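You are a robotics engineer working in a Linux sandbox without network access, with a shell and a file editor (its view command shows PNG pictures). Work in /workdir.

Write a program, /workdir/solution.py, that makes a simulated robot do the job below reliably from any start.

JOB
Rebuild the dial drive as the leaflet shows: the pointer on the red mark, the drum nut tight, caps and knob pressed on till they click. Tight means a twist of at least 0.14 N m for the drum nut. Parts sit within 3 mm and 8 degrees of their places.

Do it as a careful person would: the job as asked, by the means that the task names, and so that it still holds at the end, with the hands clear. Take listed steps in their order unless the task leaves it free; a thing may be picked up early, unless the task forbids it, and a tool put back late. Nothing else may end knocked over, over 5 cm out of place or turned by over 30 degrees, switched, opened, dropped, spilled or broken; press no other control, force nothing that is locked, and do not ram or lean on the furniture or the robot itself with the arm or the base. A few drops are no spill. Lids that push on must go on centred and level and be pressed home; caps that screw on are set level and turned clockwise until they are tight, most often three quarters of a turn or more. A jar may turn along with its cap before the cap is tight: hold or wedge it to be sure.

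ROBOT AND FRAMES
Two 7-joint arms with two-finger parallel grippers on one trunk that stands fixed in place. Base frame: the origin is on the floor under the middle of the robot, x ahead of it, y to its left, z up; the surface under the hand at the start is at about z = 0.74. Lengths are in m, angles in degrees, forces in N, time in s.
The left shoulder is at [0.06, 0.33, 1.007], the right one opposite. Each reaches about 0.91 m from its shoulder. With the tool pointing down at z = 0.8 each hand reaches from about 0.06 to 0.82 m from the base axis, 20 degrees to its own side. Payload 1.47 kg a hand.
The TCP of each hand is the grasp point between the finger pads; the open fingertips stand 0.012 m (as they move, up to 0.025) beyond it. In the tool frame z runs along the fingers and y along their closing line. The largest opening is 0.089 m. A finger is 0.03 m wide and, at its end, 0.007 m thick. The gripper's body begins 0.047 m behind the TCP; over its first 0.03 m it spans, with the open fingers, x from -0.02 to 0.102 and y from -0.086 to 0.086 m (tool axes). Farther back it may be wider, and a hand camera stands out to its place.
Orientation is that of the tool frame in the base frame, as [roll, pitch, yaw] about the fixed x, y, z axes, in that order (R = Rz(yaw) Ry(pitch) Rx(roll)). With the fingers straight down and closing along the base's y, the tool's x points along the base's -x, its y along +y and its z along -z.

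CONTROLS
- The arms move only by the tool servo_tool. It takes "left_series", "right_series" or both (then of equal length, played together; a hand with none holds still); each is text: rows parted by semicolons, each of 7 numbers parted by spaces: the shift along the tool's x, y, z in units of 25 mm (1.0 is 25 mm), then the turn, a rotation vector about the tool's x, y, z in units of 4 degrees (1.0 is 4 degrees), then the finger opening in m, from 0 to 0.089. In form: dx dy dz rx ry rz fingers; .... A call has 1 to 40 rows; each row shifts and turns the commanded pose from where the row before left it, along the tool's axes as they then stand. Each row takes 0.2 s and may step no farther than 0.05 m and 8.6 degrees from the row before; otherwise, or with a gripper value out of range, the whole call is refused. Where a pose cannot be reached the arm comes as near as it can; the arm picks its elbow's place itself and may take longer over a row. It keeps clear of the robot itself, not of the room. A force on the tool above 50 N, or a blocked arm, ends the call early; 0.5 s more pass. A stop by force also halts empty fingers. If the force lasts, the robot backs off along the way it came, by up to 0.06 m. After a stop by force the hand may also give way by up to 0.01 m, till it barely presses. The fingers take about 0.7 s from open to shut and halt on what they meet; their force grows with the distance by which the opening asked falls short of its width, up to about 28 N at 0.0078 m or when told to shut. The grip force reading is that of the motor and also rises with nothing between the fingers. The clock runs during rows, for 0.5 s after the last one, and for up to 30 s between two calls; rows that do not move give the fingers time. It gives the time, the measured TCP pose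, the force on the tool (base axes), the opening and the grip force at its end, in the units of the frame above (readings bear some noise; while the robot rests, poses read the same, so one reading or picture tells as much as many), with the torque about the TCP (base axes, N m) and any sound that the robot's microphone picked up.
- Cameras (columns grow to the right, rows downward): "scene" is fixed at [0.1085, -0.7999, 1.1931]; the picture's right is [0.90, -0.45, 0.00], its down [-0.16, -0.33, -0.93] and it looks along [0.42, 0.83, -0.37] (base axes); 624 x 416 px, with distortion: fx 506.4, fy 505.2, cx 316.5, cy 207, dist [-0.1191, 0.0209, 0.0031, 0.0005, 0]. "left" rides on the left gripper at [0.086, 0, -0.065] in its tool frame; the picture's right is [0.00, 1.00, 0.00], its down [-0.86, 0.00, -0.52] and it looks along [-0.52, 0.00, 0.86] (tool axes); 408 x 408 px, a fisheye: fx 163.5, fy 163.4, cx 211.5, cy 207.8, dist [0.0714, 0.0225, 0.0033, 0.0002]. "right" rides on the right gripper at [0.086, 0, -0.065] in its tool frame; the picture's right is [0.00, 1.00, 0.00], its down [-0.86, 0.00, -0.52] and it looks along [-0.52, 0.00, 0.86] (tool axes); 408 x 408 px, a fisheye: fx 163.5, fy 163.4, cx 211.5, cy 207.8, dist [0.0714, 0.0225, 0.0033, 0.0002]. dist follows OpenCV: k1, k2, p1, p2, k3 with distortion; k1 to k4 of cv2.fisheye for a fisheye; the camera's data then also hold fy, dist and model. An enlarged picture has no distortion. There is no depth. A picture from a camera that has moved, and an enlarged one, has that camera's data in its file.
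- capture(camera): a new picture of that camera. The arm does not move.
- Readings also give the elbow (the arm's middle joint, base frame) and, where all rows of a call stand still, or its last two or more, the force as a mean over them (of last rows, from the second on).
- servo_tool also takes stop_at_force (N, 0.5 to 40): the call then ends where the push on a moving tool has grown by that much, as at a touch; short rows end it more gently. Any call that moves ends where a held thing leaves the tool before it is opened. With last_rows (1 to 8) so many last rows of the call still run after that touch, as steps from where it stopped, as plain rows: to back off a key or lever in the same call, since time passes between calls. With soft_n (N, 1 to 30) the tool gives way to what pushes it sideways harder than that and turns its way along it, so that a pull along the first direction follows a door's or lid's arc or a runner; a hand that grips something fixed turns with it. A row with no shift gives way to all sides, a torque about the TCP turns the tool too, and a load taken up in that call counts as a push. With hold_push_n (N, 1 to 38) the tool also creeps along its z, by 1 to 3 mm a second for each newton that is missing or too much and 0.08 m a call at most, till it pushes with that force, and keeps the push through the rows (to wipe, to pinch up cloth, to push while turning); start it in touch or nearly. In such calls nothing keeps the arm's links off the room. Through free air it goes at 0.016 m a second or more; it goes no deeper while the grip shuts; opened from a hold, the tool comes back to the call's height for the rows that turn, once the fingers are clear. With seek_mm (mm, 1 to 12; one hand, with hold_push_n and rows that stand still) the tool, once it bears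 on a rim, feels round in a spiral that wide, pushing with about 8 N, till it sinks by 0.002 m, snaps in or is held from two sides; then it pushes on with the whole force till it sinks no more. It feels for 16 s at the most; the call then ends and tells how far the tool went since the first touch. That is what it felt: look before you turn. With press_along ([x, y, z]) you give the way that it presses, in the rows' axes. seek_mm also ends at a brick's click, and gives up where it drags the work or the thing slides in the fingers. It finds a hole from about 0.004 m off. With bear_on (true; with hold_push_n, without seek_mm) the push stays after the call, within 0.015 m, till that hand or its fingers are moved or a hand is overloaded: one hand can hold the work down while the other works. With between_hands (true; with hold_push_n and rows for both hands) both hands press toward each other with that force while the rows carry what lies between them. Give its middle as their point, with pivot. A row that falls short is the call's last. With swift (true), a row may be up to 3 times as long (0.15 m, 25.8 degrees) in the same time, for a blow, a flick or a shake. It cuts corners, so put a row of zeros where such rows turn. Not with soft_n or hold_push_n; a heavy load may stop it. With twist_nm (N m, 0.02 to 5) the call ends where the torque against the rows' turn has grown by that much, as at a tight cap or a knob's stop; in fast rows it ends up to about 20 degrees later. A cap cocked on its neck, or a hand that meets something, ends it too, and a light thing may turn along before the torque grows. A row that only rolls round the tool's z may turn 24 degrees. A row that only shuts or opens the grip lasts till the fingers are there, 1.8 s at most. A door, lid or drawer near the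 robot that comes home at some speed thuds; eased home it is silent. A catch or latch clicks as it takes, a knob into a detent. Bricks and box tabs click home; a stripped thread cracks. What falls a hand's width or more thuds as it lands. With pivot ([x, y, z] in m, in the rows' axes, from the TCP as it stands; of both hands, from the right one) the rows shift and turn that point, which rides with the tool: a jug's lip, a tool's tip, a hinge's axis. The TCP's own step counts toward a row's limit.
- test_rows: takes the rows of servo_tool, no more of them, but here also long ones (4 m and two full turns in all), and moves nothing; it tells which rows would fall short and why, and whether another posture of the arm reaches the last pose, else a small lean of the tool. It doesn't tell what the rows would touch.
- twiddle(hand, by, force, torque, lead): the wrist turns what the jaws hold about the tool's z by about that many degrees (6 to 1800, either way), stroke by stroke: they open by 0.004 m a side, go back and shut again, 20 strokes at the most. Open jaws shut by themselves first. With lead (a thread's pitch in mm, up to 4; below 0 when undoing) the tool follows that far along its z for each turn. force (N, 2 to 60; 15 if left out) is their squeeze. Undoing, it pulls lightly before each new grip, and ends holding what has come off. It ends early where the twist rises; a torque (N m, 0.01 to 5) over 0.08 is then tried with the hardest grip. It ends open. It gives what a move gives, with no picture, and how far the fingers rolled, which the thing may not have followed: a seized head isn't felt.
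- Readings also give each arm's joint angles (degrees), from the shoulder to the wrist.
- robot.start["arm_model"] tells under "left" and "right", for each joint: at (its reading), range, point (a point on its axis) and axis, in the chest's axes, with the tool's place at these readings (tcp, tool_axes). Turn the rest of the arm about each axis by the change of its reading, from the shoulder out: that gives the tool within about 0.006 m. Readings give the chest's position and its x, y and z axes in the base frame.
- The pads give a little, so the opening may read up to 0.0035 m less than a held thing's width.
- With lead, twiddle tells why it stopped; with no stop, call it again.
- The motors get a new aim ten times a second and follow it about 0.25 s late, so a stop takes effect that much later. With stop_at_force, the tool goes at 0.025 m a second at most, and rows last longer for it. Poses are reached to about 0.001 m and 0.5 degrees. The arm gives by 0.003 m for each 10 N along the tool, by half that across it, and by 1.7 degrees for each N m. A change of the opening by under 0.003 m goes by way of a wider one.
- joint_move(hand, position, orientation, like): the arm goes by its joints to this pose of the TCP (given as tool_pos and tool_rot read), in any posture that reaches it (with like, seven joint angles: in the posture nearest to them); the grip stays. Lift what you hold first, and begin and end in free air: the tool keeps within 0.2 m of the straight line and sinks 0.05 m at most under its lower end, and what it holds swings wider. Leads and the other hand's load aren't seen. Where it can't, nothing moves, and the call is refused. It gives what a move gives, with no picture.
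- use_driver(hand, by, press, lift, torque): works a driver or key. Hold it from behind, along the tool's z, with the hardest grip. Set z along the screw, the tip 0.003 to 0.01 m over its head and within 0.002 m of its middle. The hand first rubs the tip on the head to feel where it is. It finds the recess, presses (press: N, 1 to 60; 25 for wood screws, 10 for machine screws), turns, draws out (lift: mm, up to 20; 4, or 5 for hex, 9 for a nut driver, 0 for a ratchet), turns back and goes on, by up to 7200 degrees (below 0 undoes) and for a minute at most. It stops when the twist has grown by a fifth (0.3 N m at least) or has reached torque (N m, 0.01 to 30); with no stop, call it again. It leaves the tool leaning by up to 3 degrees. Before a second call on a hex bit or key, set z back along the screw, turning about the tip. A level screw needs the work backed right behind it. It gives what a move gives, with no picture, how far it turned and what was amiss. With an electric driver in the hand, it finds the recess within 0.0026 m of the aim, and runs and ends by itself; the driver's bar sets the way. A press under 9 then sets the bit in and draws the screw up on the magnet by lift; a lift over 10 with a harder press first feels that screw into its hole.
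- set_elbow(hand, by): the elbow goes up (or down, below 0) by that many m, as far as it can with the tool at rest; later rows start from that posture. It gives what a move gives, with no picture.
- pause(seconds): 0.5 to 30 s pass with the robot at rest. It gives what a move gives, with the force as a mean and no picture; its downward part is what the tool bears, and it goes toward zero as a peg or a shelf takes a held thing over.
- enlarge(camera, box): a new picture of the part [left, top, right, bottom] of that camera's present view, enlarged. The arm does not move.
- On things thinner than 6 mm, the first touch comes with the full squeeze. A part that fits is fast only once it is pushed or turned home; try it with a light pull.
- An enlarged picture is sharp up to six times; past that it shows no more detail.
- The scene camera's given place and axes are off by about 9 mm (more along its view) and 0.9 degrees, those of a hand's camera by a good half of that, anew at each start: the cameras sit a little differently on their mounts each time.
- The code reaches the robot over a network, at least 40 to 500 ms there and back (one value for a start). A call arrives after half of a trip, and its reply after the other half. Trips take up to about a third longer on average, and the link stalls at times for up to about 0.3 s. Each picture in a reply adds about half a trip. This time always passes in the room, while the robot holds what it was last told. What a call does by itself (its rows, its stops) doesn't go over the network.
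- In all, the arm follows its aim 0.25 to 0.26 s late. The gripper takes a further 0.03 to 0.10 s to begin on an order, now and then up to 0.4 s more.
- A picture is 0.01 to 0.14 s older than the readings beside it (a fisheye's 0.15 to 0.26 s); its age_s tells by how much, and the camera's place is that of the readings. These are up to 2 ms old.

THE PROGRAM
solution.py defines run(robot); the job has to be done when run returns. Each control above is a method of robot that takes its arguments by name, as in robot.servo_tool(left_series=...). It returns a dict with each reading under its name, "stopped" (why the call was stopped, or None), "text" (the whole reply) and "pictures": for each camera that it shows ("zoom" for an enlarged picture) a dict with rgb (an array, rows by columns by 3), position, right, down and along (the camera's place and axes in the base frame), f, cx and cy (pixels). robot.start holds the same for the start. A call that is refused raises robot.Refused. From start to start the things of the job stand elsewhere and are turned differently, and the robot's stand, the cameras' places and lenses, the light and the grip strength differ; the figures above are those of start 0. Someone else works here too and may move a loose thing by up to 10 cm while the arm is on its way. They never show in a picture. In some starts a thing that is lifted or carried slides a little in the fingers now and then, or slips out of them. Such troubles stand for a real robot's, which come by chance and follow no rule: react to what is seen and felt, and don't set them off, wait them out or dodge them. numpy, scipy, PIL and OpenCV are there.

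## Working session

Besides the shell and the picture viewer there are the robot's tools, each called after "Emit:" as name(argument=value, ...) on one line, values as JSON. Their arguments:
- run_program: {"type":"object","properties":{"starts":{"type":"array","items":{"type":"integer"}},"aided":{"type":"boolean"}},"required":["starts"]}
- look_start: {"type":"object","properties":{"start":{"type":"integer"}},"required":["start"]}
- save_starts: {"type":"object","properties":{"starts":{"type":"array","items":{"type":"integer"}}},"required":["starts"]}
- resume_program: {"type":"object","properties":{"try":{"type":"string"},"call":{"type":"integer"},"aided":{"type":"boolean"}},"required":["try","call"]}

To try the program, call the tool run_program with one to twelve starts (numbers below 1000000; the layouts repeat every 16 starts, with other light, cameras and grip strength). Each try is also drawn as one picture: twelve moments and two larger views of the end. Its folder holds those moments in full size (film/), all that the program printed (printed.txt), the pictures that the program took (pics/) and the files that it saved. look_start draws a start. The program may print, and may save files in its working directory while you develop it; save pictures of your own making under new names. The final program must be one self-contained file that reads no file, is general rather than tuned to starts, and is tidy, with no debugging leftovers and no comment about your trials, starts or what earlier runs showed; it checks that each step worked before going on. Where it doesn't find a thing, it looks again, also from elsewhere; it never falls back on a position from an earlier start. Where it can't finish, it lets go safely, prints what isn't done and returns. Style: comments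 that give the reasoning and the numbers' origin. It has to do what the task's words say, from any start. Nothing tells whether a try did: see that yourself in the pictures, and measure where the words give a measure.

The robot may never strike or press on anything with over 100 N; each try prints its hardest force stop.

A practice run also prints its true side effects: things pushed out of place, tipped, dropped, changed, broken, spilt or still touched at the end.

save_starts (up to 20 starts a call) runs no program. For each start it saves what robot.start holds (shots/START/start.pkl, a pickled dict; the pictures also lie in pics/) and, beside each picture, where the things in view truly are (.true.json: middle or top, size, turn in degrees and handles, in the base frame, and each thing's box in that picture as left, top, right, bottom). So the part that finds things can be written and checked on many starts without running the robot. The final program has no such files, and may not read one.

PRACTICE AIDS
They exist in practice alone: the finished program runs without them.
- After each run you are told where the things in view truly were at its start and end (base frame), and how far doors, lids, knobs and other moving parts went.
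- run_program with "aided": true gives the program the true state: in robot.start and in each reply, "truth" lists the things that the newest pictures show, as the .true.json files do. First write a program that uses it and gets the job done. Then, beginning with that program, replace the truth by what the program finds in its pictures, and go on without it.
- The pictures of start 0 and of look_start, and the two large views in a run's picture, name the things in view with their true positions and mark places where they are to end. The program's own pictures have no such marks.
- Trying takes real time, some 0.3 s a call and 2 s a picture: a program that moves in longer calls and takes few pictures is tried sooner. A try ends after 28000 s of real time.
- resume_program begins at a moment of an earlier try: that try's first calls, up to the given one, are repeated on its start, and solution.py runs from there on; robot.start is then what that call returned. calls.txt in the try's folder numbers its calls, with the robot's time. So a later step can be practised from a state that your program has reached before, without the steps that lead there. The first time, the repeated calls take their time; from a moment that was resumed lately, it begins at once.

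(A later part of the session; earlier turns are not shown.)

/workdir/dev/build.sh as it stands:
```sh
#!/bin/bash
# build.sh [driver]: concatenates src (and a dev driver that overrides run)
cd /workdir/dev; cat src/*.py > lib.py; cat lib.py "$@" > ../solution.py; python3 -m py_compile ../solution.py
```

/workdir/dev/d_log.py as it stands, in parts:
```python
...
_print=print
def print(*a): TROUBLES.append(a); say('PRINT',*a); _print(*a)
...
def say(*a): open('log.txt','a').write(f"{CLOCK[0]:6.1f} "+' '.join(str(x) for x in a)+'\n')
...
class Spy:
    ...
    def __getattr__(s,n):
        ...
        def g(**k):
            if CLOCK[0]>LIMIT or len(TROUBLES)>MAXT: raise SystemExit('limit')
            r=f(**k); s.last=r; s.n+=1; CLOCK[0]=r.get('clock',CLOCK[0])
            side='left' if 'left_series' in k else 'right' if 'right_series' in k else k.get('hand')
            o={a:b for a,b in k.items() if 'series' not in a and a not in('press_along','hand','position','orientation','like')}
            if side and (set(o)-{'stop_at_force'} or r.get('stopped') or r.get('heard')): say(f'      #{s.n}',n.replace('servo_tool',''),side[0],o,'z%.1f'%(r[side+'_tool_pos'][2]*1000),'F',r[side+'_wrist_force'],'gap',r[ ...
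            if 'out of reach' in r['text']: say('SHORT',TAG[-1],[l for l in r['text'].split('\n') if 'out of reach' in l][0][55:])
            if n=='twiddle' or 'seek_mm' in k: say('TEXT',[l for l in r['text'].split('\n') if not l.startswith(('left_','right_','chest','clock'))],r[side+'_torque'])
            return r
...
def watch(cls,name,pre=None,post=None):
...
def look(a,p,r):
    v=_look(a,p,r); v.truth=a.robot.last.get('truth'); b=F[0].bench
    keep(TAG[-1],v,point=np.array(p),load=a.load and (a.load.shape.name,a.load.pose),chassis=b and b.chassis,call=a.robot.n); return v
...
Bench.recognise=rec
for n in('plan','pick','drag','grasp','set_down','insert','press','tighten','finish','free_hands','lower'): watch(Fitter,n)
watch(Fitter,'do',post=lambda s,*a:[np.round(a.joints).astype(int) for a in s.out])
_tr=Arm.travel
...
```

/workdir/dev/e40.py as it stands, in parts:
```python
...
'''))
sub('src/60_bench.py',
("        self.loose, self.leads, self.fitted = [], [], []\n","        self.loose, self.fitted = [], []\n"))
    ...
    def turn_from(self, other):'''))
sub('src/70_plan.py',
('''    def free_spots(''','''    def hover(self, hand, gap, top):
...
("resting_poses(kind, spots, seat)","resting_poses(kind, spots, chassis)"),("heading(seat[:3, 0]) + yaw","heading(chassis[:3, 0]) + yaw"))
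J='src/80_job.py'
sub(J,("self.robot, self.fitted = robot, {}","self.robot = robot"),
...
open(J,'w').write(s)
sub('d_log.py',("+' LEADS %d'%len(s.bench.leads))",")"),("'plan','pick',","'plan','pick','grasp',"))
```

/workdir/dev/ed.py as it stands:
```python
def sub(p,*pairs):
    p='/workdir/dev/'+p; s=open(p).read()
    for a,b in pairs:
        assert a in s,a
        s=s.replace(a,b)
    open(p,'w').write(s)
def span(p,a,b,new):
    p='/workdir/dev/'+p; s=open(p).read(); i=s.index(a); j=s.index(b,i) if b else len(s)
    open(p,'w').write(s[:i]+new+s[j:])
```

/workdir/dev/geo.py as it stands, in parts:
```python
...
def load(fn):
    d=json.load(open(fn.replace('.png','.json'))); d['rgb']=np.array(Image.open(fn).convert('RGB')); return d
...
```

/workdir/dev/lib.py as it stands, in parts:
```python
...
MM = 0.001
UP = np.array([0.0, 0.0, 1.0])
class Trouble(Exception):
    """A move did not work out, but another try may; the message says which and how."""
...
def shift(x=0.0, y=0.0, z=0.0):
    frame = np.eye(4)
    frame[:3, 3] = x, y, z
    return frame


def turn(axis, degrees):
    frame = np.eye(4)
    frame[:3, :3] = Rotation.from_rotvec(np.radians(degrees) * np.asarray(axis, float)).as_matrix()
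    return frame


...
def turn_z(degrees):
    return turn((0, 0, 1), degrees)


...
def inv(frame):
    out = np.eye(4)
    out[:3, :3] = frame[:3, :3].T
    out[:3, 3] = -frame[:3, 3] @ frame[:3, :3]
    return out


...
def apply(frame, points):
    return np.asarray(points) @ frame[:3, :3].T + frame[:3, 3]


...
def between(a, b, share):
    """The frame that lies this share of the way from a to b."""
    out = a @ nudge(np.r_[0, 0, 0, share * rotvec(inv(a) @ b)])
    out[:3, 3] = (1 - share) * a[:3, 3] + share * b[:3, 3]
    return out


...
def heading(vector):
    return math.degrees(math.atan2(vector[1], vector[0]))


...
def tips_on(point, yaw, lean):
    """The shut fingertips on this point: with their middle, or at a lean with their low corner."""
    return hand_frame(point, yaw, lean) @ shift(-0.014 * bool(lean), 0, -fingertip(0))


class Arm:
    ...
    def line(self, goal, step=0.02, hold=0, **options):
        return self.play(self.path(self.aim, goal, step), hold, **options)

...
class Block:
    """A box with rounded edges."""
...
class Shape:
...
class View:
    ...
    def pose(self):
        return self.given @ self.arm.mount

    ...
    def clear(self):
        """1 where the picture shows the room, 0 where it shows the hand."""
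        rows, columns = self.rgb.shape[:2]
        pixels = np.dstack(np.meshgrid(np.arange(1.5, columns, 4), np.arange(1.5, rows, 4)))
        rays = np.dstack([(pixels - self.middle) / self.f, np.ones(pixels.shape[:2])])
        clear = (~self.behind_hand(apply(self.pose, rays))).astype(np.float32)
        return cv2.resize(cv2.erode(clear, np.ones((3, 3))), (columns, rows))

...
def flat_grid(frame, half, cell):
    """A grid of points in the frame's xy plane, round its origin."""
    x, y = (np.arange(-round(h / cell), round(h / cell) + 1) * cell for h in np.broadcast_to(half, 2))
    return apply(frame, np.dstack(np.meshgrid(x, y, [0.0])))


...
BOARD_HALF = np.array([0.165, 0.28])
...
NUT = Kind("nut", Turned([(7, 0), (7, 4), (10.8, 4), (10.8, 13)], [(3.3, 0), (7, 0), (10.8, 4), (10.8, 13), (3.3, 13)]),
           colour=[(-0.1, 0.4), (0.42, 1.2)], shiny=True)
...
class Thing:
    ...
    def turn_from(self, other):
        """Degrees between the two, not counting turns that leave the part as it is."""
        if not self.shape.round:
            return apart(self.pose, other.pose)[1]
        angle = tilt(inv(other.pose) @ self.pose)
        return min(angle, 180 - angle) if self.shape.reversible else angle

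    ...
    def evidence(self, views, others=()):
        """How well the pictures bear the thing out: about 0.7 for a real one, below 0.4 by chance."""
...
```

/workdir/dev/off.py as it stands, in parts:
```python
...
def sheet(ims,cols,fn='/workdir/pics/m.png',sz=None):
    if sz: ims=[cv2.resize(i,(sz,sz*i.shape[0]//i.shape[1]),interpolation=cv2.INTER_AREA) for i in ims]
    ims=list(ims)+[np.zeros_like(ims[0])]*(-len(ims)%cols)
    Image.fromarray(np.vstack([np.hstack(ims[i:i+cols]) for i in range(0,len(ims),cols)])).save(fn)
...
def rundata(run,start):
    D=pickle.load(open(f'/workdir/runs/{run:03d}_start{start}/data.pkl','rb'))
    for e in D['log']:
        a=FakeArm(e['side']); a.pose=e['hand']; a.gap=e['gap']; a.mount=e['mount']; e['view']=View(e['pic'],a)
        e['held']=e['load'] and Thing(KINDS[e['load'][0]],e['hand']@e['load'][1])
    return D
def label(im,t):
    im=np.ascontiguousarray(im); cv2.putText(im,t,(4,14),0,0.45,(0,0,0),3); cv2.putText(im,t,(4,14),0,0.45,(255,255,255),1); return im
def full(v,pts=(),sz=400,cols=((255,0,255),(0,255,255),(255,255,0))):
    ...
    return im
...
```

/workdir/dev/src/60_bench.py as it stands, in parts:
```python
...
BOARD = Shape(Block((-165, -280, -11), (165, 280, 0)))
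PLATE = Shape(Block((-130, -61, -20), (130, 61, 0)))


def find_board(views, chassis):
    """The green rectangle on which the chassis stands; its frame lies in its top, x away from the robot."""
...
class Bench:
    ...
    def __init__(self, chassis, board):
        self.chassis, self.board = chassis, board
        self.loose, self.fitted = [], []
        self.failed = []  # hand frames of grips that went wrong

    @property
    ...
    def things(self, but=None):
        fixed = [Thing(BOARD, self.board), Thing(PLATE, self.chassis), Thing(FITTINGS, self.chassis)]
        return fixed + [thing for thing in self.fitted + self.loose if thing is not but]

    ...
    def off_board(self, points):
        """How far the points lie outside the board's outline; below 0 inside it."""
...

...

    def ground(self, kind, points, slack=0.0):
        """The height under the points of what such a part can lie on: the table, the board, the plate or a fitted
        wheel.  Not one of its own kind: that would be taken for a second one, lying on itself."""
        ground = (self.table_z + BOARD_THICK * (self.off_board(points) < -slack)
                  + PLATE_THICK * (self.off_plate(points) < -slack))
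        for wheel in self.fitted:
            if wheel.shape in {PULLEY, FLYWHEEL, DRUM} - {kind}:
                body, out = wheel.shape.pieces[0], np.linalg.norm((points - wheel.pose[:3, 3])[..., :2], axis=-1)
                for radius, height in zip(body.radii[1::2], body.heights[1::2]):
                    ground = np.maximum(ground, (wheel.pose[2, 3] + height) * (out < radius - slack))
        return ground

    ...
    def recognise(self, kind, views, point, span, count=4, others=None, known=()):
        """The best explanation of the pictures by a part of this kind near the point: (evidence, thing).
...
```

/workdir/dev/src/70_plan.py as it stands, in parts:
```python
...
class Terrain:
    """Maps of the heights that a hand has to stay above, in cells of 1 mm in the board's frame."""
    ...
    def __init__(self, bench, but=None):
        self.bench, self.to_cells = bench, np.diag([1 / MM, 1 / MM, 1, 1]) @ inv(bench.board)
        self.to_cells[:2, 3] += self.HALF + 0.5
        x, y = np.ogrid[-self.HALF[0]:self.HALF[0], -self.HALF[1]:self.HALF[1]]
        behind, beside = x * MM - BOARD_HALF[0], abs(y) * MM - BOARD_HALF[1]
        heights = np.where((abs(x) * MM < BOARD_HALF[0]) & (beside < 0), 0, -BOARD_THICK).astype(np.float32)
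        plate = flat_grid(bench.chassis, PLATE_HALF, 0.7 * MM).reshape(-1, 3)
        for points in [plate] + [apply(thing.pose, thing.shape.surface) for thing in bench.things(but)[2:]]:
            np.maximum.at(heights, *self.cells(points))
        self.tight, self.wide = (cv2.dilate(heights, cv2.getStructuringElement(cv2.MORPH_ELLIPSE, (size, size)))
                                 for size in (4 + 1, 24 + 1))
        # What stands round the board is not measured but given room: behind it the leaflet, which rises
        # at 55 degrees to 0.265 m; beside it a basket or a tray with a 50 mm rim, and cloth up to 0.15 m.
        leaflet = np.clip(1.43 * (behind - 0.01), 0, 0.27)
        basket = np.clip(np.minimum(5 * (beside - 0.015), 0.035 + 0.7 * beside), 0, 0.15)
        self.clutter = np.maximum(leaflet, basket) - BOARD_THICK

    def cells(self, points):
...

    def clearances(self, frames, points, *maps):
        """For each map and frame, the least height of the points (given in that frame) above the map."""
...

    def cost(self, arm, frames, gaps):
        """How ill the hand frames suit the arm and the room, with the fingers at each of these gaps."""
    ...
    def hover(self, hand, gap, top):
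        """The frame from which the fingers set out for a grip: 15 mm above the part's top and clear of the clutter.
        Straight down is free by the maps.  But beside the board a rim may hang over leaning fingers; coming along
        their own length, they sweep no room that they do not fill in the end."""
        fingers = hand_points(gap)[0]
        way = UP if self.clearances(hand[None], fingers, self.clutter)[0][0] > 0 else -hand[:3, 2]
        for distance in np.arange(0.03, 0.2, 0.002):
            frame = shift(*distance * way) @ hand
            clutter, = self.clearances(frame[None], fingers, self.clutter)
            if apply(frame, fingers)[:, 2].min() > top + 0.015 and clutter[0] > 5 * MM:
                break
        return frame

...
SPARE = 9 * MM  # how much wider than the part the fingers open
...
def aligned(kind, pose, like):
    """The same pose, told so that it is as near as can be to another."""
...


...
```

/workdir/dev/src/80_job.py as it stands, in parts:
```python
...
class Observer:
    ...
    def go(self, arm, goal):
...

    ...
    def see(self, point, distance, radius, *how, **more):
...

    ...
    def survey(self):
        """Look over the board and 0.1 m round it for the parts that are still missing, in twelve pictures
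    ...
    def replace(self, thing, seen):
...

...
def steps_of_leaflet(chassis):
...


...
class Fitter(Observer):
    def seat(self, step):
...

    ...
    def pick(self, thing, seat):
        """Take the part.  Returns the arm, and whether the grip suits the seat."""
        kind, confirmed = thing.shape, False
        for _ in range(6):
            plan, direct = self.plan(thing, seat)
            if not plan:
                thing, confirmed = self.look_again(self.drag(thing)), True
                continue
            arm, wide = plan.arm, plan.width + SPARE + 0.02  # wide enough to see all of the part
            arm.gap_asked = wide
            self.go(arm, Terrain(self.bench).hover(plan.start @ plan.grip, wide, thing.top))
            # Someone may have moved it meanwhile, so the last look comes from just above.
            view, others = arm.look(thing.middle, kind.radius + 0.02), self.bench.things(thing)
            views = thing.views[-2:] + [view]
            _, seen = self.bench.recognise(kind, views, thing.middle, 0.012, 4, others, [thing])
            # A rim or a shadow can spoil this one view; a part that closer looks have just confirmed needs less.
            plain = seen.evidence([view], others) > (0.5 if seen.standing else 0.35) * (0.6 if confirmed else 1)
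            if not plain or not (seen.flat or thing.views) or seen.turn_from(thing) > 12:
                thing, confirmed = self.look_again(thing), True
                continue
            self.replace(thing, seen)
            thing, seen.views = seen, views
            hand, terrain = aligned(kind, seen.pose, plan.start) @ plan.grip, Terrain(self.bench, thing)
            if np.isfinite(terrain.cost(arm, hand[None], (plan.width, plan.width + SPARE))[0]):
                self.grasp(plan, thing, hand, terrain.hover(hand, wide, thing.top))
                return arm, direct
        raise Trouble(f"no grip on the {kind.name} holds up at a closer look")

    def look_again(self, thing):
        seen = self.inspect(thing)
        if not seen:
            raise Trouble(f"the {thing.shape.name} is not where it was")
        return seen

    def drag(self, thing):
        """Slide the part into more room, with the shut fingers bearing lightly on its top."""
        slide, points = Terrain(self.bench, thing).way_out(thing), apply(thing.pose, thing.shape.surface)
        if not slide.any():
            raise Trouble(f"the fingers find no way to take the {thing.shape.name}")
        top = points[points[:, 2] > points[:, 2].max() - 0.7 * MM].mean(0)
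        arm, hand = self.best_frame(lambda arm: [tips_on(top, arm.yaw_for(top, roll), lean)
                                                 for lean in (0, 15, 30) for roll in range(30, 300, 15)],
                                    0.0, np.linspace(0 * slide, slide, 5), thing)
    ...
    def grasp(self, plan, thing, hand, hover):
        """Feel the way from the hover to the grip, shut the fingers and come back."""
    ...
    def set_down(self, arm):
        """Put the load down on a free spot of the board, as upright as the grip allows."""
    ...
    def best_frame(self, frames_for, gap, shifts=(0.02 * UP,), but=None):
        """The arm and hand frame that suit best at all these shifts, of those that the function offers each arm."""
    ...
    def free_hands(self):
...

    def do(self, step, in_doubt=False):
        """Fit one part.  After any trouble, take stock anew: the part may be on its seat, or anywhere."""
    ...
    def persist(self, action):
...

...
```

```bash
cd /workdir; for s in 143 159; do echo == $s; grep -E "get_bearings|survey ->" runs/039_start$s/log.txt | cut -c1-150; awk '/do \(pointer/{f=1} f' runs/039_start$s/log.txt | cut -c1-200; done
cd dev && python3 - <<'EOF'
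from off import *
ims=[]
for s in (143,159):
    D=rundata(39,s)
    print(s,D['board'][:3,3]*1000,heading(D['board'][:3,0]))
    P=np.array([.397,.273,.75])
    for e in D['log']:
        v=e['view']
        if np.linalg.norm(e['point']-P)<.02:
            B=D['board']; edge=apply(B,[(x,.28,0) for x in np.arange(-.165,-.09,.003)]+[(-.165,y,0) for y in np.arange(.24,.28,.003)])
            rim=np.array([(x,.295,.79) for x in np.arange(.375,.45,.003)]); foot=np.array([(x,.295,.74) for x in np.arange(.375,.45,.003)])
            ims.append(label(full(v,[edge,rim,foot]),f"{s} {e['tag']} {e['t']:.0f}"))
sheet(ims,4,'/tmp/m.png')
EOF
```

```text
== 143
  57.0 get_bearings -> None ch [485.1  23.1 771.4] -88.8 mark -56.1 [array([-4.2,  0.7,  5.7]), array([-4.2, -3.7, -3.9])]
 155.4 survey -> None board [535.7 -15.2 751.4] <cap [462.3 215.3 757.4] t0F> <drum [ 693.5 -212.8  761.4] t0F> <cap [622.6 178.4 757.4] t0F> <flywhee
 199.8 do (pointer None 2.5) -> None [array([ 17,  22,  12, 112,  -7,  47, -56])]
 199.8   plan <nut [398.2 273.4 748.2] t57> [464.8  84.7 797.4] -> (Plan 8.7l w22 a30 h27 r49 x-6 True) 
 206.5       recognise 3 (0.5951 <nut [397.  272.7 749.1] t57>)
 206.5       last view <nut [397.  272.7 749.1] t57> 0.73
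 211.9       #117  l {'stop_at_force': 6} z820.0 F [-0.6, -0.1, 0.2] gap 0.0314 STOP  
 214.4   grasp RAISED Trouble('a finger met something beside the nut')
 214.4 pick RAISED Trouble('a finger met something beside the nut')
 214.4 PRINT a finger met something beside the nut
 217.0 free_hands -> None 
 217.0   plan <nut [397.  272.7 749.1] t57> [464.8  84.7 797.4] -> (Plan 10.1l w22 a50 h8 r78 x11 True) 
 221.2       recognise 3 (0.6053 <nut [397.  272.8 749.1] t57>)
 221.2       last view <nut [397.  272.8 749.1] t57> 0.49
 225.7       #126  l {'stop_at_force': 6} z817.4 F [0.6, -0.2, 1.0] gap 0.0313 STOP  
 227.8   grasp RAISED Trouble('a finger met something beside the nut')
 227.8 pick RAISED Trouble('a finger met something beside the nut')
 227.8 PRINT a finger met something beside the nut
 230.4 free_hands -> None 
 230.4   plan <nut [397.  272.8 749.1] t57> [464.8  84.7 797.4] -> (Plan 10.1l w22 a10 h47 r36 x-13 True) 
 235.7       recognise 3 (0.5095 <nut [397.  272.8 750. ] t57>)
 235.7       last view <nut [397.  272.8 750. ] t57> 0.31
 242.7       recognise 1 (0.703 <nut [396.9 272.7 750.6] t57>)
 248.1       recognise 2 (0.5297 <nut [397.9 273.1 748.8] t56>)
 248.1       recognise 2 (0.201 <pulley [407.  292.8 753.3] t125>)
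 248.1       recognise 2 (0.1164 <cap [401.2 273.9 746.6] t90F>)
 248.1       recognise 2 (0.2423 <flywheel [417.1 267.6 772.4] t97>)
 248.1       recognise 2 (0.0672 <drum [421.2 264.6 776.2] t84>)
 248.1       recognise 2 (0.2306 <knob [410.5 272.1 756.3] t62>)
 248.1       recognise 2 (0.5197 <nut [398.  273.2 748.6] t56>)
 248.1   inspect <nut [397.  272.8 749.1] t57> -> <nut [397.9 273.1 748.8] t56> 
 248.1   plan <nut [397.9 273.1 748.8] t56> [464.8  84.7 797.4] -> (Plan 10.2l w22 a10 h46 r35 x-13 True) 
 260.5       recognise 3 (0.4564 <nut [397.4 272.9 749.6] t56>)
 260.5       last view <nut [397.4 272.9 749.6] t56> 0.18
 267.1       recognise 1 (0.7013 <nut [396.9 272.7 750.8] t57>)
 272.5       recognise 2 (0.6346 <nut [397.4 272.9 749.7] t56>)
 272.5       recognise 2 (0.1915 <pulley [407.4 291.4 755.8] t125>)
 272.5       recognise 2 (0.09809 <cap [398.2 274.5 746.6] t90F>)
 272.5       recognise 2 (0.1703 <flywheel [418.8 269.2 771.5] t97>)
 272.5       recognise 2 (0.06621 <drum [399.8 280.3 769.2] t90F>)
 272.5       recognise 2 (0.2055 <knob [409.3 271.1 758.6] t62>)
 272.5       recognise 2 (0.6346 <nut [397.4 272.9 749.7] t56>)
 272.5   inspect <nut [397.9 273.1 748.8] t56> -> <nut [397.4 272.9 749.7] t56> 
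 272.5   plan <nut [397.4 272.9 749.7] t56> [464.8  84.7 797.4] -> (Plan 10.3l w22 a10 h47 r40 x-13 True) 
 284.5       recognise 3 (0.4991 <nut [397.2 272.8 750.1] t56>)
 284.5       last view <nut [397.2 272.8 750.1] t56> 0.32
 295.6       #153  l {'stop_at_force': 6} z807.3 F [0.4, -0.3, -0.2] gap 0.0308 STOP  
 301.0   grasp RAISED Trouble('a finger met something beside the nut')
 301.0 pick RAISED Trouble('a finger met something beside the nut')
 301.0 PRINT a finger met something beside the nut
 301.0 EXC Traceback (most recent call last):
  File "solution.py", line 2093, in rebuild
    arm,direct=s.pick(th,seat); s.set_down(arm)
               ~~~~~~^^^^^^^^^
  File "solution.py", line 2035, in g
    try: r=f(s,*a,**k)
           ~^^^^^^^^^^
  File "solution.py", line 1666, in pick
    self.grasp(plan, thing, hand, terrain.hover(hand, wide, thing.top))
    ~~~~~~~~~~^^^^^^^^^^^^^^^^^^^^^^^^^^^^^^^^^^^^^^^^^^^^^^^^^^^^^^^^^
  File "solution.py", line 2035, in g
    try: r=f(s,*a,**k)
           ~^^^^^^^^^^
  File "solution.py", line 1713, in grasp
    raise Trouble(fault)
<run_path>.Trouble: a finger met something beside the nut

During handling of the above exception, another exception occurred:

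Traceback (most recent call last):
  File "solution.py", line 2075, in wrapped
    try: body(Spy(robot))
         ~~~~^^^^^^^^^^^^
  File "solution.py", line 1989, in run
    fitter.rebuild()
    ~~~~~~~~~~~~~~^^
  File "solution.py", line 2095, in rebuild
    print(e); s.free_hands()
              ~~~~~~~~~~~~^^
  File "solution.py", line 2035, in g
    try: r=f(s,*a,**k)
           ~^^^^^^^^^^
  File "solution.py", line 1918, in free_hands
    arm.fingers(max(arm.gap + SPARE, arm.gap_asked))
    ~~~~~~~~~~~^^^^^^^^^^^^^^^^^^^^^^^^^^^^^^^^^^^^^
  File "solution.py", line 302, in fingers
    self.play([], hold=2)
    ~~~~~~~~~^^^^^^^^^^^^
  File "solution.py", line 236, in play
    self.note(self.robot.servo_tool(**{self.side + "_series": text}, **options))
              ~~~~~~~~~~~~~~~~~~~~~^^^^^^^^^^^^^^^^^^^^^^^^^^^^^^^^^^^^^^^^^^^^
  File "solution.py", line 2012, in g
    if CLOCK[0]>LIMIT or len(TROUBLES)>MAXT: raise SystemExit('limit')
                                             ^^^^^^^^^^^^^^^^^^^^^^^^^
SystemExit: limit

 301.0 PRINT EXC SystemExit('limit')
 301.0 END cpu 82 rss 342
== 159
  62.7 get_bearings -> None ch [484.7  23.4 770.7] -88.8 mark -56.1 [array([3.7, 5.4, 6.1]), array([ 5.8, -0.1,  1.2])]
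 168.3 survey -> None board [534.3 -15.3 750.7] <cap [461.6 215.3 756.7] t0F> <drum [ 693.3 -212.6  760.7] t0F> <flywheel [347.5 -48.4 752.7] t13> <ca
 218.7 do (pointer None 2.5) -> None [array([ 44,  22, -17, 114,  10,  45, 112])]
 218.7   plan <nut [396.7 273.  749.9] t57> [464.5  85.  796.7] -> (Plan 7.2l w22 a40 h17 r66 x-9 True) 
 228.9       recognise 3 (0.6347 <nut [396.5 272.9 750.1] t57>)
 228.9       last view <nut [396.5 272.9 750.1] t57> 0.65
 242.3   grasp Plan 7.2l w22 a40 h17 r66 x-9 <nut [396.5 272.9 750.1] t57> -> None 
 242.3 pick <nut [396.7 273.  749.9] t57> [464.5  85.  796.7] -> (l True) 
 248.0   check_load l ->  moved [-2.2  0.2  1.1] pitch 1.5
 251.0   lower l [377.4  80.4 782.8] -> -0.00164 
 253.6 set_down l -> None 
 256.8       recognise 1 (0.8044 <nut [390.6  82.7 757.2] t0F>)
 256.8 inspect <nut [393.6  83.8 757.2] t0> -> <nut [390.6  82.7 757.2] t0F> 
 256.8 RESULT ok 1 0
 256.8 END cpu 62 rss 318
143 [535.72 -15.23 751.37] 0.18416345957441577
159 [534.29 -15.3  750.74] 0.3719681616192575
```

View /tmp/m.png

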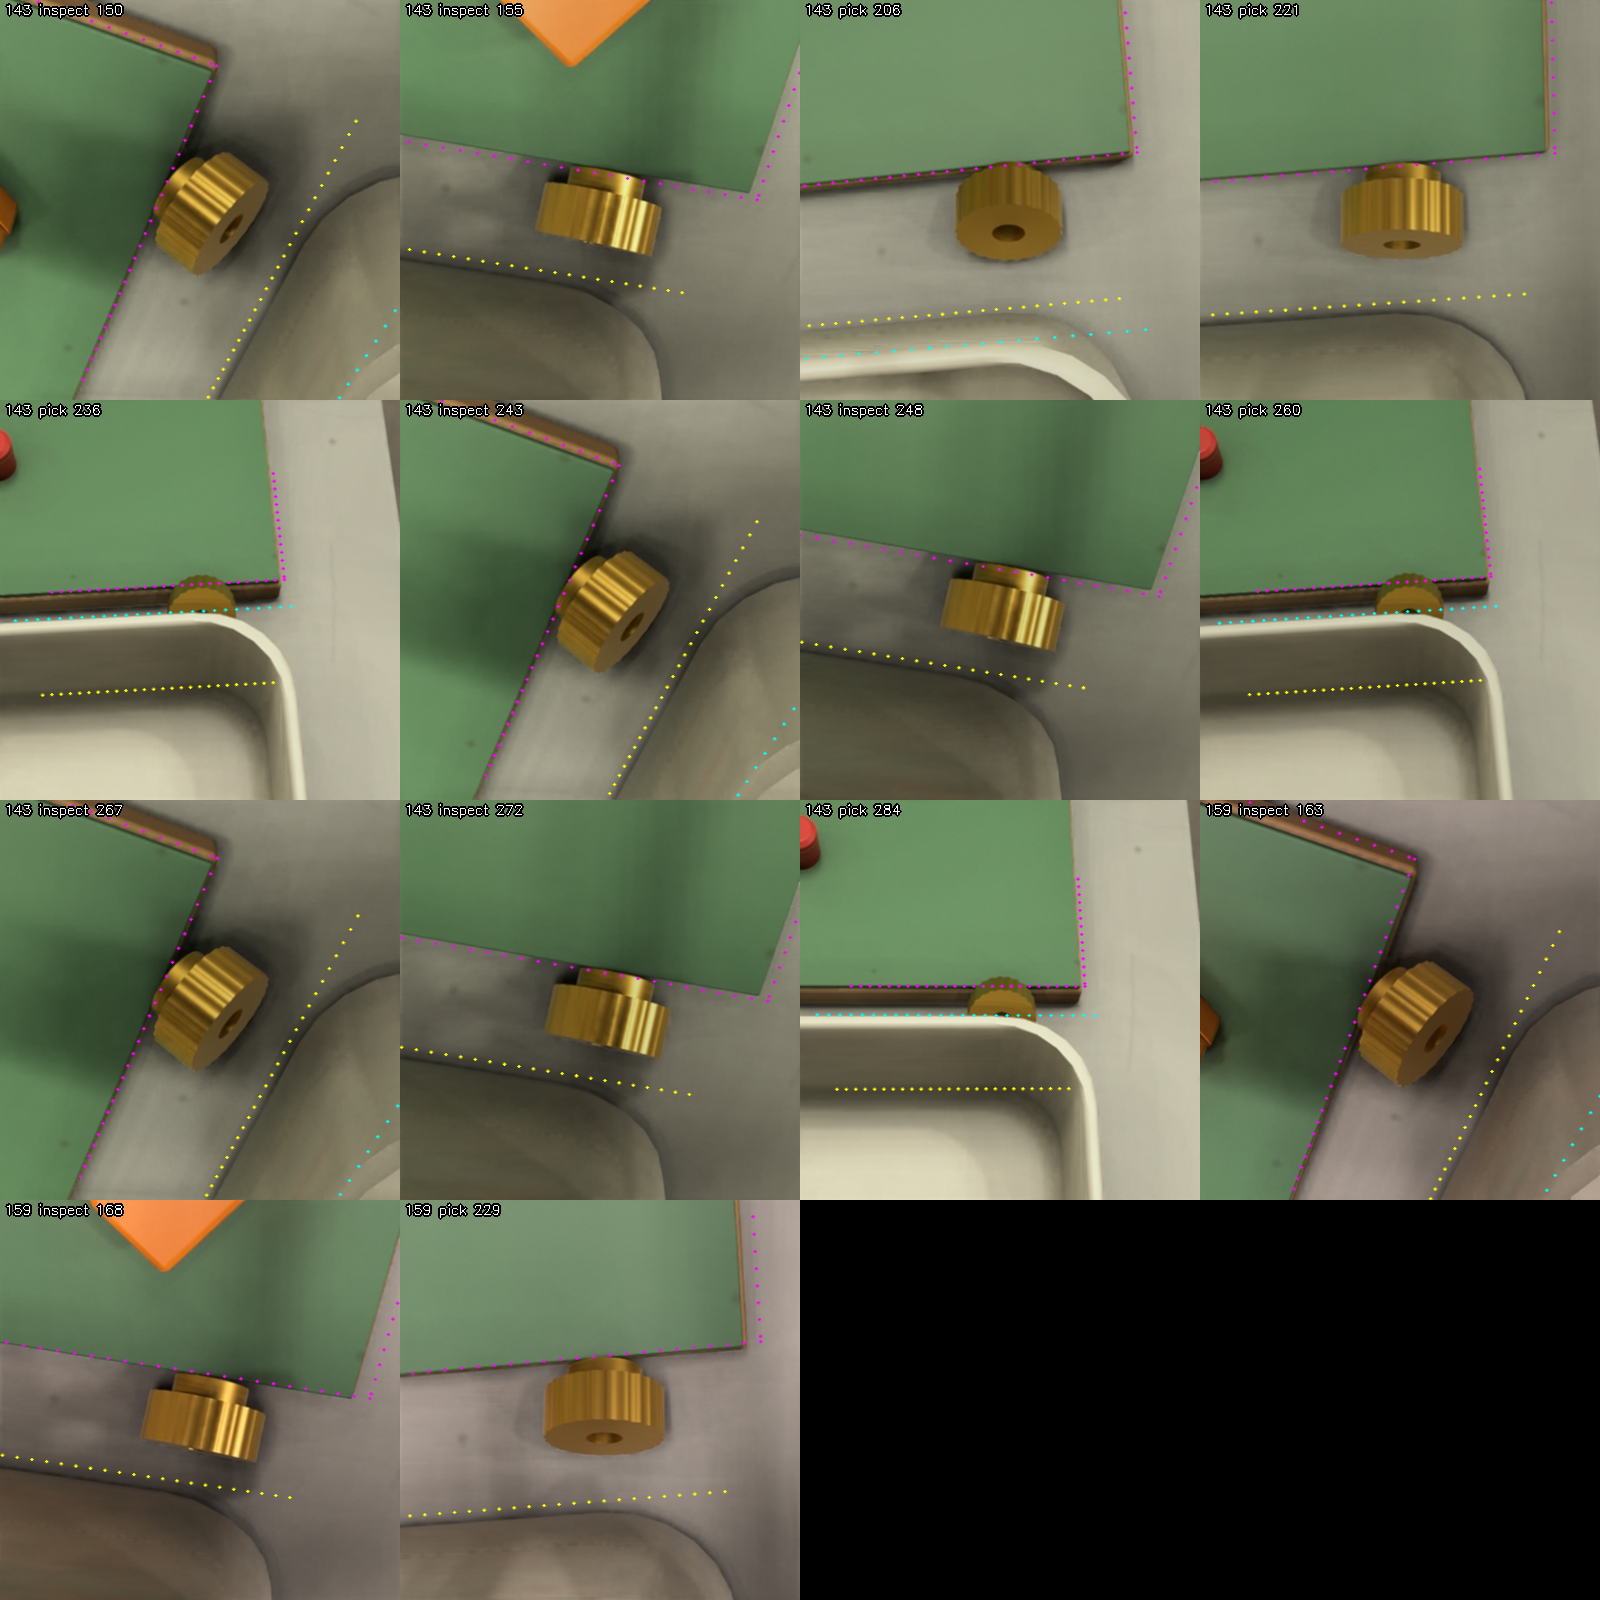

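```bash
cd /workdir/dev && python3 - <<'EOF'
from ed import *
sub('src/60_bench.py',
('''PLATE = Shape(Block((-130, -61, -20), (130, 61, 0)))
''','''PLATE = Shape(Block((-130, -61, -20), (130, 61, 0)))
# A stretch of the 50 mm rim beside the board, far enough from the board's edge to let a 30 mm finger in.
RIM = Shape(Block((-60, 40, -11), (60, 44, 39)))
'''),
('''        self.loose, self.fitted = [], []
        self.failed''','''        self.loose, self.fitted = [], []
        self.rims = []  # where the fingers have made room beside the board
        self.failed'''),
('''        return fixed + [thing for''','''        return fixed + self.rims + [thing for'''),
('''    def ground(self, kind, points''','''    def gutter(self, point):
        """If the point lies close beside the board, the frame of the board's edge there (y outward), else None."""
        x, y, _ = apply(inv(self.board), point)
        if abs(x) < BOARD_HALF[0] + 0.02 and 0 < abs(y) - BOARD_HALF[1] < 0.028:
            return self.board @ shift(x) @ turn_z(0 if y > 0 else 180) @ shift(y=BOARD_HALF[1])
        return None

    def ground(self, kind, points'''))
sub('src/70_plan.py',
('''        basket = np.clip(np.minimum(5 * (beside - 0.015), 0.035 + 0.7 * beside), 0, 0.15)
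''','''        basket = np.clip(np.minimum(5 * (beside - 0.015), 0.035 + 0.7 * beside), 0, 0.15).repeat(len(x), 0)
        for rim in bench.rims:
            basket[self.cells(flat_grid(rim.pose, RIM.high[:2], 0.7 * MM))[0]] = 0
'''),
('''        """The frame from which the fingers set out for a grip: 15 mm above the part's top and clear of the clutter.''',
 '''        """The frame from which the fingers set out for a grip: 15 mm above the part's top and clear of all else.'''),
('''            clutter, = self.clearances(frame[None], fingers, self.clutter)
            if apply(frame, fingers)[:, 2].min() > top + 0.015 and clutter[0] > 5 * MM:''',
'''            clearance = np.min(self.clearances(frame[None], fingers, self.tight, self.clutter))
            if apply(frame, fingers)[:, 2].min() > top + 0.015 and clearance > 5 * MM:'''))
span('src/80_job.py','''        kind, confirmed = thing.shape, False
''','''    def look_again(''','''        kind, confirmed = thing.shape, False
        if self.bench.gutter(thing.middle) is not None:
            with contextlib.suppress(OutOfReach):
                self.make_room(thing)
                thing, confirmed = self.look_again(thing), True  # it may have been leaning on what was moved
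        for attempt in range(6):
            plan, direct = self.plan(thing, seat)
            if not plan:
                thing, confirmed = self.look_again(self.drag(thing)), True
                continue
            arm, wide = plan.arm, plan.width + SPARE + 0.02  # wide enough to see all of the part
            arm.gap_asked = wide
            self.go(arm, Terrain(self.bench).hover(plan.start @ plan.grip, wide, thing.top))
            # Someone may have moved it meanwhile, so the last look comes from just above.
            view, others = arm.look(thing.middle, kind.radius + 0.02), self.bench.things(thing)
            views = thing.views[-2:] + [view]
            _, seen = self.bench.recognise(kind, views, thing.middle, 0.012, 4, others, [thing])
            # A rim or a shadow can spoil this one view; a part that closer looks have just confirmed needs less.
            plain = seen.evidence([view], others) > (0.5 if seen.standing else 0.35) * (0.6 if confirmed else 1)
            if plain and (seen.flat or thing.views) and seen.turn_from(thing) <= 12:
                self.replace(thing, seen)
                thing, seen.views = seen, views
                hand, terrain = aligned(kind, seen.pose, plan.start) @ plan.grip, Terrain(self.bench, thing)
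                if np.isfinite(terrain.cost(arm, hand[None], (plan.width, plan.width + SPARE))[0]):
                    self.grasp(plan, thing, hand, terrain.hover(hand, wide, thing.top))
                    return arm, direct
            else:
                thing, confirmed = self.look_again(thing), True
            if attempt:  # by now the part is well known, so the fault lies with this grip or its view
                self.bench.failed.append(plan.start @ plan.grip)
        raise Trouble(f"no grip on the {kind.name} holds up at a closer look")

    def make_room(self, thing):
        """The gutter beside the board, 22 mm or more, can be narrower than a finger.  Ease what stands there aside
        with the flat edges of the shut fingers; that moves it by less than half of the 50 mm that the job allows."""
        edge = self.bench.gutter(thing.middle)
        outward = edge[:3, 1]
        start = shift(*edge[:2, 3], max(thing.top, edge[2, 3]) + 6 * MM)
        push = outward * (RIM.high[1] - 0.015)  # 4 mm more than is counted on, as the thing may turn
        arm, hand = self.best_frame(lambda arm: [start @ turn(outward, slant) @ tips_on(0 * UP, heading(way), 0)
                                                 for slant in range(-30, 31, 15) for way in (outward, -outward)],
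                                    0.0, (0 * push, push))
        above = shift(z=0.035) @ hand
        arm.gap_asked = 0.0
        self.go(arm, above)
        if not arm.line(hand, 0.004, hold=1, stop_at_force=6):
            arm.line(shift(*push) @ hand, 0.002, hold=2, stop_at_force=12)
            self.bench.rims = [Thing(RIM, edge @ shift(y=((arm.pose - hand)[:3, 3] - push) @ outward))]
            arm.line(between(arm.aim, hand, 0.3), 0.004, hold=1)
        arm.line(above, 0.01)

''')
EOF
cat > d_gut.py <<'EOF'

LIMIT=900; MAXT=3
def rebuild(s):
    s.persist(s.get_bearings); s.persist(s.survey)
    steps=steps_of_leaflet(s.bench.chassis)
    G=[t for t in s.bench.loose if s.bench.gutter(t.middle) is not None]; say('GUTTER',*map(tell,G))
    if G[0].shape is NUT: s.do(steps[6]); TROUBLES.clear()
    for th in G:
        kind=th.shape; seat=s.seat(next(st for st in steps if st[0] is kind)); p=th.middle
        for k in range(8):
            try:
                th=min((x for x in s.bench.loose if x.shape is kind),key=lambda x:np.linalg.norm(x.middle-p))
                if th.standing and s.bench.off_board(th.middle)<0: say('RESULT ok',k,len(TROUBLES)); _print('RESULT ok',k,len(TROUBLES)); break
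                arm,direct=s.pick(th,seat); s.set_down(arm); p=s.look_again(s.bench.loose[-1]).middle
            except Trouble as e:
                print(e); s.free_hands(); s.survey()
    s.see((s.bench.board[0,3],s.bench.board[1,3]+.3,.75),.3,.2)
Fitter.rebuild=rebuild
Fitter.withdraw=lambda s:None
EOF
python3 - <<'EOF'
from ed import *
sub('d_log.py',("'free_hands','lower')","'free_hands','lower')"),("watch(Fitter,'do',","watch(Fitter,'make_room',post=lambda s,*a:str([apply(inv(s.bench.board),r.pose[:3,3]).round(4) for r in s.bench.rims]))\nwatch(Fitter,'do',"),
("r.get('stopped') or r.get('heard')): say(","r.get('stopped') or r.get('heard') or TAG[-1]=='make_room'): say("))
EOF
./build.sh d_log.py d_gut.py; awk 'length>120' src/*.py; python3 - <<'EOF'
import json,glob
seen=set()
for s in range(16):
    for f in glob.glob(f'/workdir/shots/{s}/**/*.true.json',recursive=True):
        d=json.load(open(f)); d=d if isinstance(d,list) else d.get('things')
        b=[t for t in d if 'job board' in t['name']]
        for t in d:
            if 'folded' in t['name'] and b and (s,t['centre'][2]) not in seen:
                seen.add((s,t['centre'][2])); print(s,t['centre'],t['size'],'gap %.0f'%((b[0]['centre'][1]-.28-t['centre'][1]-t['size'][0]/2)*1000))
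EOF
```

```text
0 [0.584, -0.564, 0.769] [0.286, 0.372, 0.02] gap 26
1 [0.534, -0.464, 0.769] [0.286, 0.372, 0.02] gap 26
1 [0.551, -0.459, 0.749] [0.286, 0.372, 0.02] gap 21
3 [0.584, -0.464, 0.769] [0.286, 0.372, 0.02] gap 26
5 [0.534, -0.514, 0.769] [0.286, 0.372, 0.02] gap 32
8 [0.534, -0.464, 0.769] [0.286, 0.372, 0.02] gap 26
8 [0.551, -0.459, 0.749] [0.286, 0.372, 0.02] gap 21
10 [0.584, -0.514, 0.769] [0.286, 0.372, 0.02] gap 26
11 [0.634, -0.414, 0.769] [0.286, 0.372, 0.02] gap 26
11 [0.651, -0.409, 0.749] [0.286, 0.372, 0.02] gap 21
12 [0.584, -0.464, 0.769] [0.286, 0.372, 0.02] gap 26
12 [0.601, -0.459, 0.749] [0.286, 0.372, 0.02] gap 21
```

Emit:
run_program(starts=[143,159,127,128], aided=true)

```text
start 143: the program ran to its end; ended at 271 s after 148 calls; force stops 0; side effects: none; picture: runs/040_start143/film.png
truly, at the start (base frame, m): dial drive chassis middle [0.485, 0.023, 0.781], turned -89.0 degrees; nylon pulley middle [0.373, 0.026, 0.755], turned 116.0 degrees; nylon pulley middle [0.679, 0.03, 0.755], turned 166.0 degrees; nylon pulley middle [0.695, -0.049, 0.755], turned -44.0 degrees; cord drum middle [0.694, -0.213, 0.761], turned 48.0 degrees; zinc flywheel middle [0.348, -0.049, 0.753], turned -65.0 degrees; orange pointer middle [0.415, 0.219, 0.759], turned 54.0 degrees; red axle cap middle [0.622, 0.178, 0.757], turned -49.0 degrees; red axle cap middle [0.591, 0.234, 0.757], turned 77.0 degrees; red axle cap middle [0.462, 0.215, 0.757], turned 98.0 degrees; drum nut middle [0.397, 0.273, 0.75], turned -12.0 degrees; black drive knob middle [0.467, -0.156, 0.761], turned -19.0 degrees; green job board middle [0.535, -0.015, 0.745], turned -90.0 degrees; blue t-shirt middle [0.573, 0.438, 0.788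]; wash basket middle [0.55, 0.43, 0.765], turned 180.0 degrees; folded blue t-shirt middle [0.534, -0.464, 0.769], turned -89.0 degrees
truly, at the end (base frame, m): dial drive chassis middle [0.485, 0.023, 0.781], turned -89.0 degrees; nylon pulley middle [0.373, 0.026, 0.755], turned 116.0 degrees; nylon pulley middle [0.679, 0.03, 0.755], turned 166.0 degrees; nylon pulley middle [0.695, -0.049, 0.755], turned -44.0 degrees; cord drum middle [0.694, -0.213, 0.761], turned 48.0 degrees; zinc flywheel middle [0.348, -0.049, 0.753], turned -65.0 degrees; orange pointer middle [0.517, 0.081, 0.782], turned -89.0 degrees; red axle cap middle [0.622, 0.178, 0.757], turned -49.0 degrees; red axle cap middle [0.591, 0.234, 0.757], turned 77.0 degrees; red axle cap middle [0.462, 0.215, 0.757], turned 98.0 degrees; drum nut middle [0.392, -0.016, 0.757], turned -95.0 degrees; black drive knob middle [0.467, -0.156, 0.761], turned -19.0 degrees; blue t-shirt middle [0.575, 0.444, 0.788]; wash basket middle [0.551, 0.438, 0.765], turned 178.0 degrees; green job board middle [0.535, -0.015, 0.745], turned -90.0 degrees; screening can middle [0.52, -0.69, 0.796], turned -90.0 degrees
RESULT ok 1 0

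start 159: the program ran to its end; ended at 275 s after 146 calls; force stops 0; side effects: none; picture: runs/040_start159/film.png
truly, at the start (base frame, m): dial drive chassis middle [0.485, 0.023, 0.781], turned -89.0 degrees; nylon pulley middle [0.373, 0.026, 0.755], turned 116.0 degrees; nylon pulley middle [0.679, 0.03, 0.755], turned 166.0 degrees; nylon pulley middle [0.695, -0.049, 0.755], turned -44.0 degrees; cord drum middle [0.694, -0.213, 0.761], turned 48.0 degrees; zinc flywheel middle [0.348, -0.049, 0.753], turned -65.0 degrees; orange pointer middle [0.415, 0.22, 0.759], turned 54.0 degrees; red axle cap middle [0.622, 0.178, 0.757], turned -49.0 degrees; red axle cap middle [0.591, 0.234, 0.757], turned 77.0 degrees; red axle cap middle [0.462, 0.215, 0.757], turned 98.0 degrees; drum nut middle [0.397, 0.273, 0.75], turned -12.0 degrees; black drive knob middle [0.467, -0.156, 0.761], turned -19.0 degrees; green job board middle [0.535, -0.015, 0.745], turned -90.0 degrees; blue t-shirt middle [0.572, 0.438, 0.788]; wash basket middle [0.55, 0.43, 0.765], turned -180.0 degrees; dial drive leaflet middle [0.861, -0.048, 0.873], turned -89.0 degrees
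truly, at the end (base frame, m): dial drive chassis middle [0.485, 0.023, 0.781], turned -89.0 degrees; nylon pulley middle [0.373, 0.026, 0.755], turned 116.0 degrees; nylon pulley middle [0.679, 0.03, 0.755], turned 166.0 degrees; nylon pulley middle [0.695, -0.049, 0.755], turned -44.0 degrees; cord drum middle [0.694, -0.213, 0.761], turned 48.0 degrees; zinc flywheel middle [0.348, -0.049, 0.753], turned -65.0 degrees; orange pointer middle [0.517, 0.079, 0.782], turned -89.0 degrees; red axle cap middle [0.622, 0.178, 0.757], turned -49.0 degrees; red axle cap middle [0.591, 0.234, 0.757], turned 77.0 degrees; red axle cap middle [0.462, 0.215, 0.757], turned 98.0 degrees; drum nut middle [0.394, -0.017, 0.757], turned -78.0 degrees; black drive knob middle [0.467, -0.156, 0.761], turned -19.0 degrees; blue t-shirt middle [0.574, 0.444, 0.788]; wash basket middle [0.551, 0.439, 0.765], turned 178.0 degrees; green job board middle [0.535, -0.015, 0.745], turned -90.0 degrees; screening can middle [0.52, -0.69, 0.796], turned -90.0 degrees
RESULT ok 1 0

start 127: the program ran to its end; ended at 304 s after 143 calls; force stops 0; side effects: none; picture: runs/040_start127/film.png
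truly, at the start (base frame, m): dial drive chassis middle [0.485, 0.023, 0.781], turned -89.0 degrees; nylon pulley middle [0.373, 0.026, 0.755], turned 116.0 degrees; nylon pulley middle [0.679, 0.03, 0.755], turned 166.0 degrees; nylon pulley middle [0.695, -0.049, 0.755], turned -44.0 degrees; cord drum middle [0.694, -0.213, 0.761], turned 48.0 degrees; zinc flywheel middle [0.348, -0.049, 0.753], turned -65.0 degrees; orange pointer middle [0.415, 0.219, 0.759], turned 54.0 degrees; red axle cap middle [0.622, 0.178, 0.757], turned -49.0 degrees; red axle cap middle [0.591, 0.234, 0.757], turned 77.0 degrees; red axle cap middle [0.462, 0.215, 0.757], turned 98.0 degrees; drum nut middle [0.397, 0.273, 0.75], turned -12.0 degrees; black drive knob middle [0.467, -0.156, 0.761], turned -19.0 degrees; green job board middle [0.535, -0.015, 0.745], turned -90.0 degrees
truly, at the end (base frame, m): dial drive chassis middle [0.485, 0.023, 0.781], turned -89.0 degrees; nylon pulley middle [0.4, -0.022, 0.755], turned 112.0 degrees; nylon pulley middle [0.679, 0.03, 0.755], turned 166.0 degrees; nylon pulley middle [0.695, -0.049, 0.755], turned -44.0 degrees; cord drum middle [0.694, -0.213, 0.761], turned 48.0 degrees; zinc flywheel middle [0.348, -0.049, 0.753], turned -65.0 degrees; orange pointer middle [0.518, 0.08, 0.782], turned -89.0 degrees; red axle cap middle [0.622, 0.178, 0.757], turned -49.0 degrees; red axle cap middle [0.591, 0.234, 0.757], turned 77.0 degrees; red axle cap middle [0.462, 0.215, 0.757], turned 98.0 degrees; drum nut middle [0.392, 0.074, 0.757], turned -96.0 degrees; black drive knob middle [0.467, -0.156, 0.761], turned -19.0 degrees; blue t-shirt middle [0.575, 0.445, 0.788]; wash basket middle [0.552, 0.439, 0.765], turned 178.0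 degrees; green job board middle [0.535, -0.015, 0.745], turned -90.0 degrees; screening can middle [0.52, -0.69, 0.796], turned -90.0 degrees
RESULT ok 1 0

start 128: the program ran to its end; ended at 242 s after 126 calls; force stops 0; side effects: none; picture: runs/040_start128/film.png
truly, at the start (base frame, m): dial drive chassis middle [0.68, -0.084, 0.781], turned -95.0 degrees; nylon pulley middle [0.622, 0.16, 0.755], turned -165.0 degrees; nylon pulley middle [0.592, 0.114, 0.755], turned 78.0 degrees; nylon pulley middle [0.442, 0.177, 0.744], turned 123.0 degrees; cord drum middle [0.431, -0.326, 0.761], turned 92.0 degrees; zinc flywheel middle [0.557, -0.259, 0.758], turned -84.0 degrees; orange pointer middle [0.498, 0.084, 0.759], turned 96.0 degrees; red axle cap middle [0.452, -0.074, 0.757], turned 106.0 degrees; red axle cap middle [0.459, -0.152, 0.757], turned 121.0 degrees; red axle cap middle [0.605, -0.356, 0.757], turned 109.0 degrees; drum nut middle [0.426, 0.018, 0.757], turned 176.0 degrees; black drive knob middle [0.545, -0.162, 0.761], turned -26.0 degrees; green job board middle [0.585, -0.115, 0.745], turned -90.0 degrees; blue t-shirt middle [0.622, 0.338, 0.788]; wash basket middle [0.6, 0.33, 0.765], turned -180.0 degrees
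truly, at the end (base frame, m): dial drive chassis middle [0.68, -0.084, 0.781], turned -95.0 degrees; nylon pulley middle [0.622, 0.16, 0.755], turned -165.0 degrees; nylon pulley middle [0.592, 0.114, 0.755], turned 78.0 degrees; nylon pulley middle [0.487, -0.013, 0.755], turned 178.0 degrees; cord drum middle [0.431, -0.326, 0.761], turned 92.0 degrees; zinc flywheel middle [0.557, -0.259, 0.758], turned -84.0 degrees; orange pointer middle [0.498, 0.084, 0.759], turned 96.0 degrees; red axle cap middle [0.452, -0.074, 0.757], turned 106.0 degrees; red axle cap middle [0.459, -0.152, 0.757], turned 121.0 degrees; red axle cap middle [0.605, -0.356, 0.757], turned 109.0 degrees; drum nut middle [0.426, 0.018, 0.757], turned 176.0 degrees; black drive knob middle [0.545, -0.162, 0.761], turned -26.0 degrees; blue t-shirt middle [0.625, 0.345, 0.788]; wash basket middle [0.602, 0.338, 0.765], turned 178.0 degrees; green job board middle [0.585, -0.115, 0.745], turned -90.0 degrees; yellow duster middle [0.884, 0.294, 0.758]
RESULT ok 1 0
```

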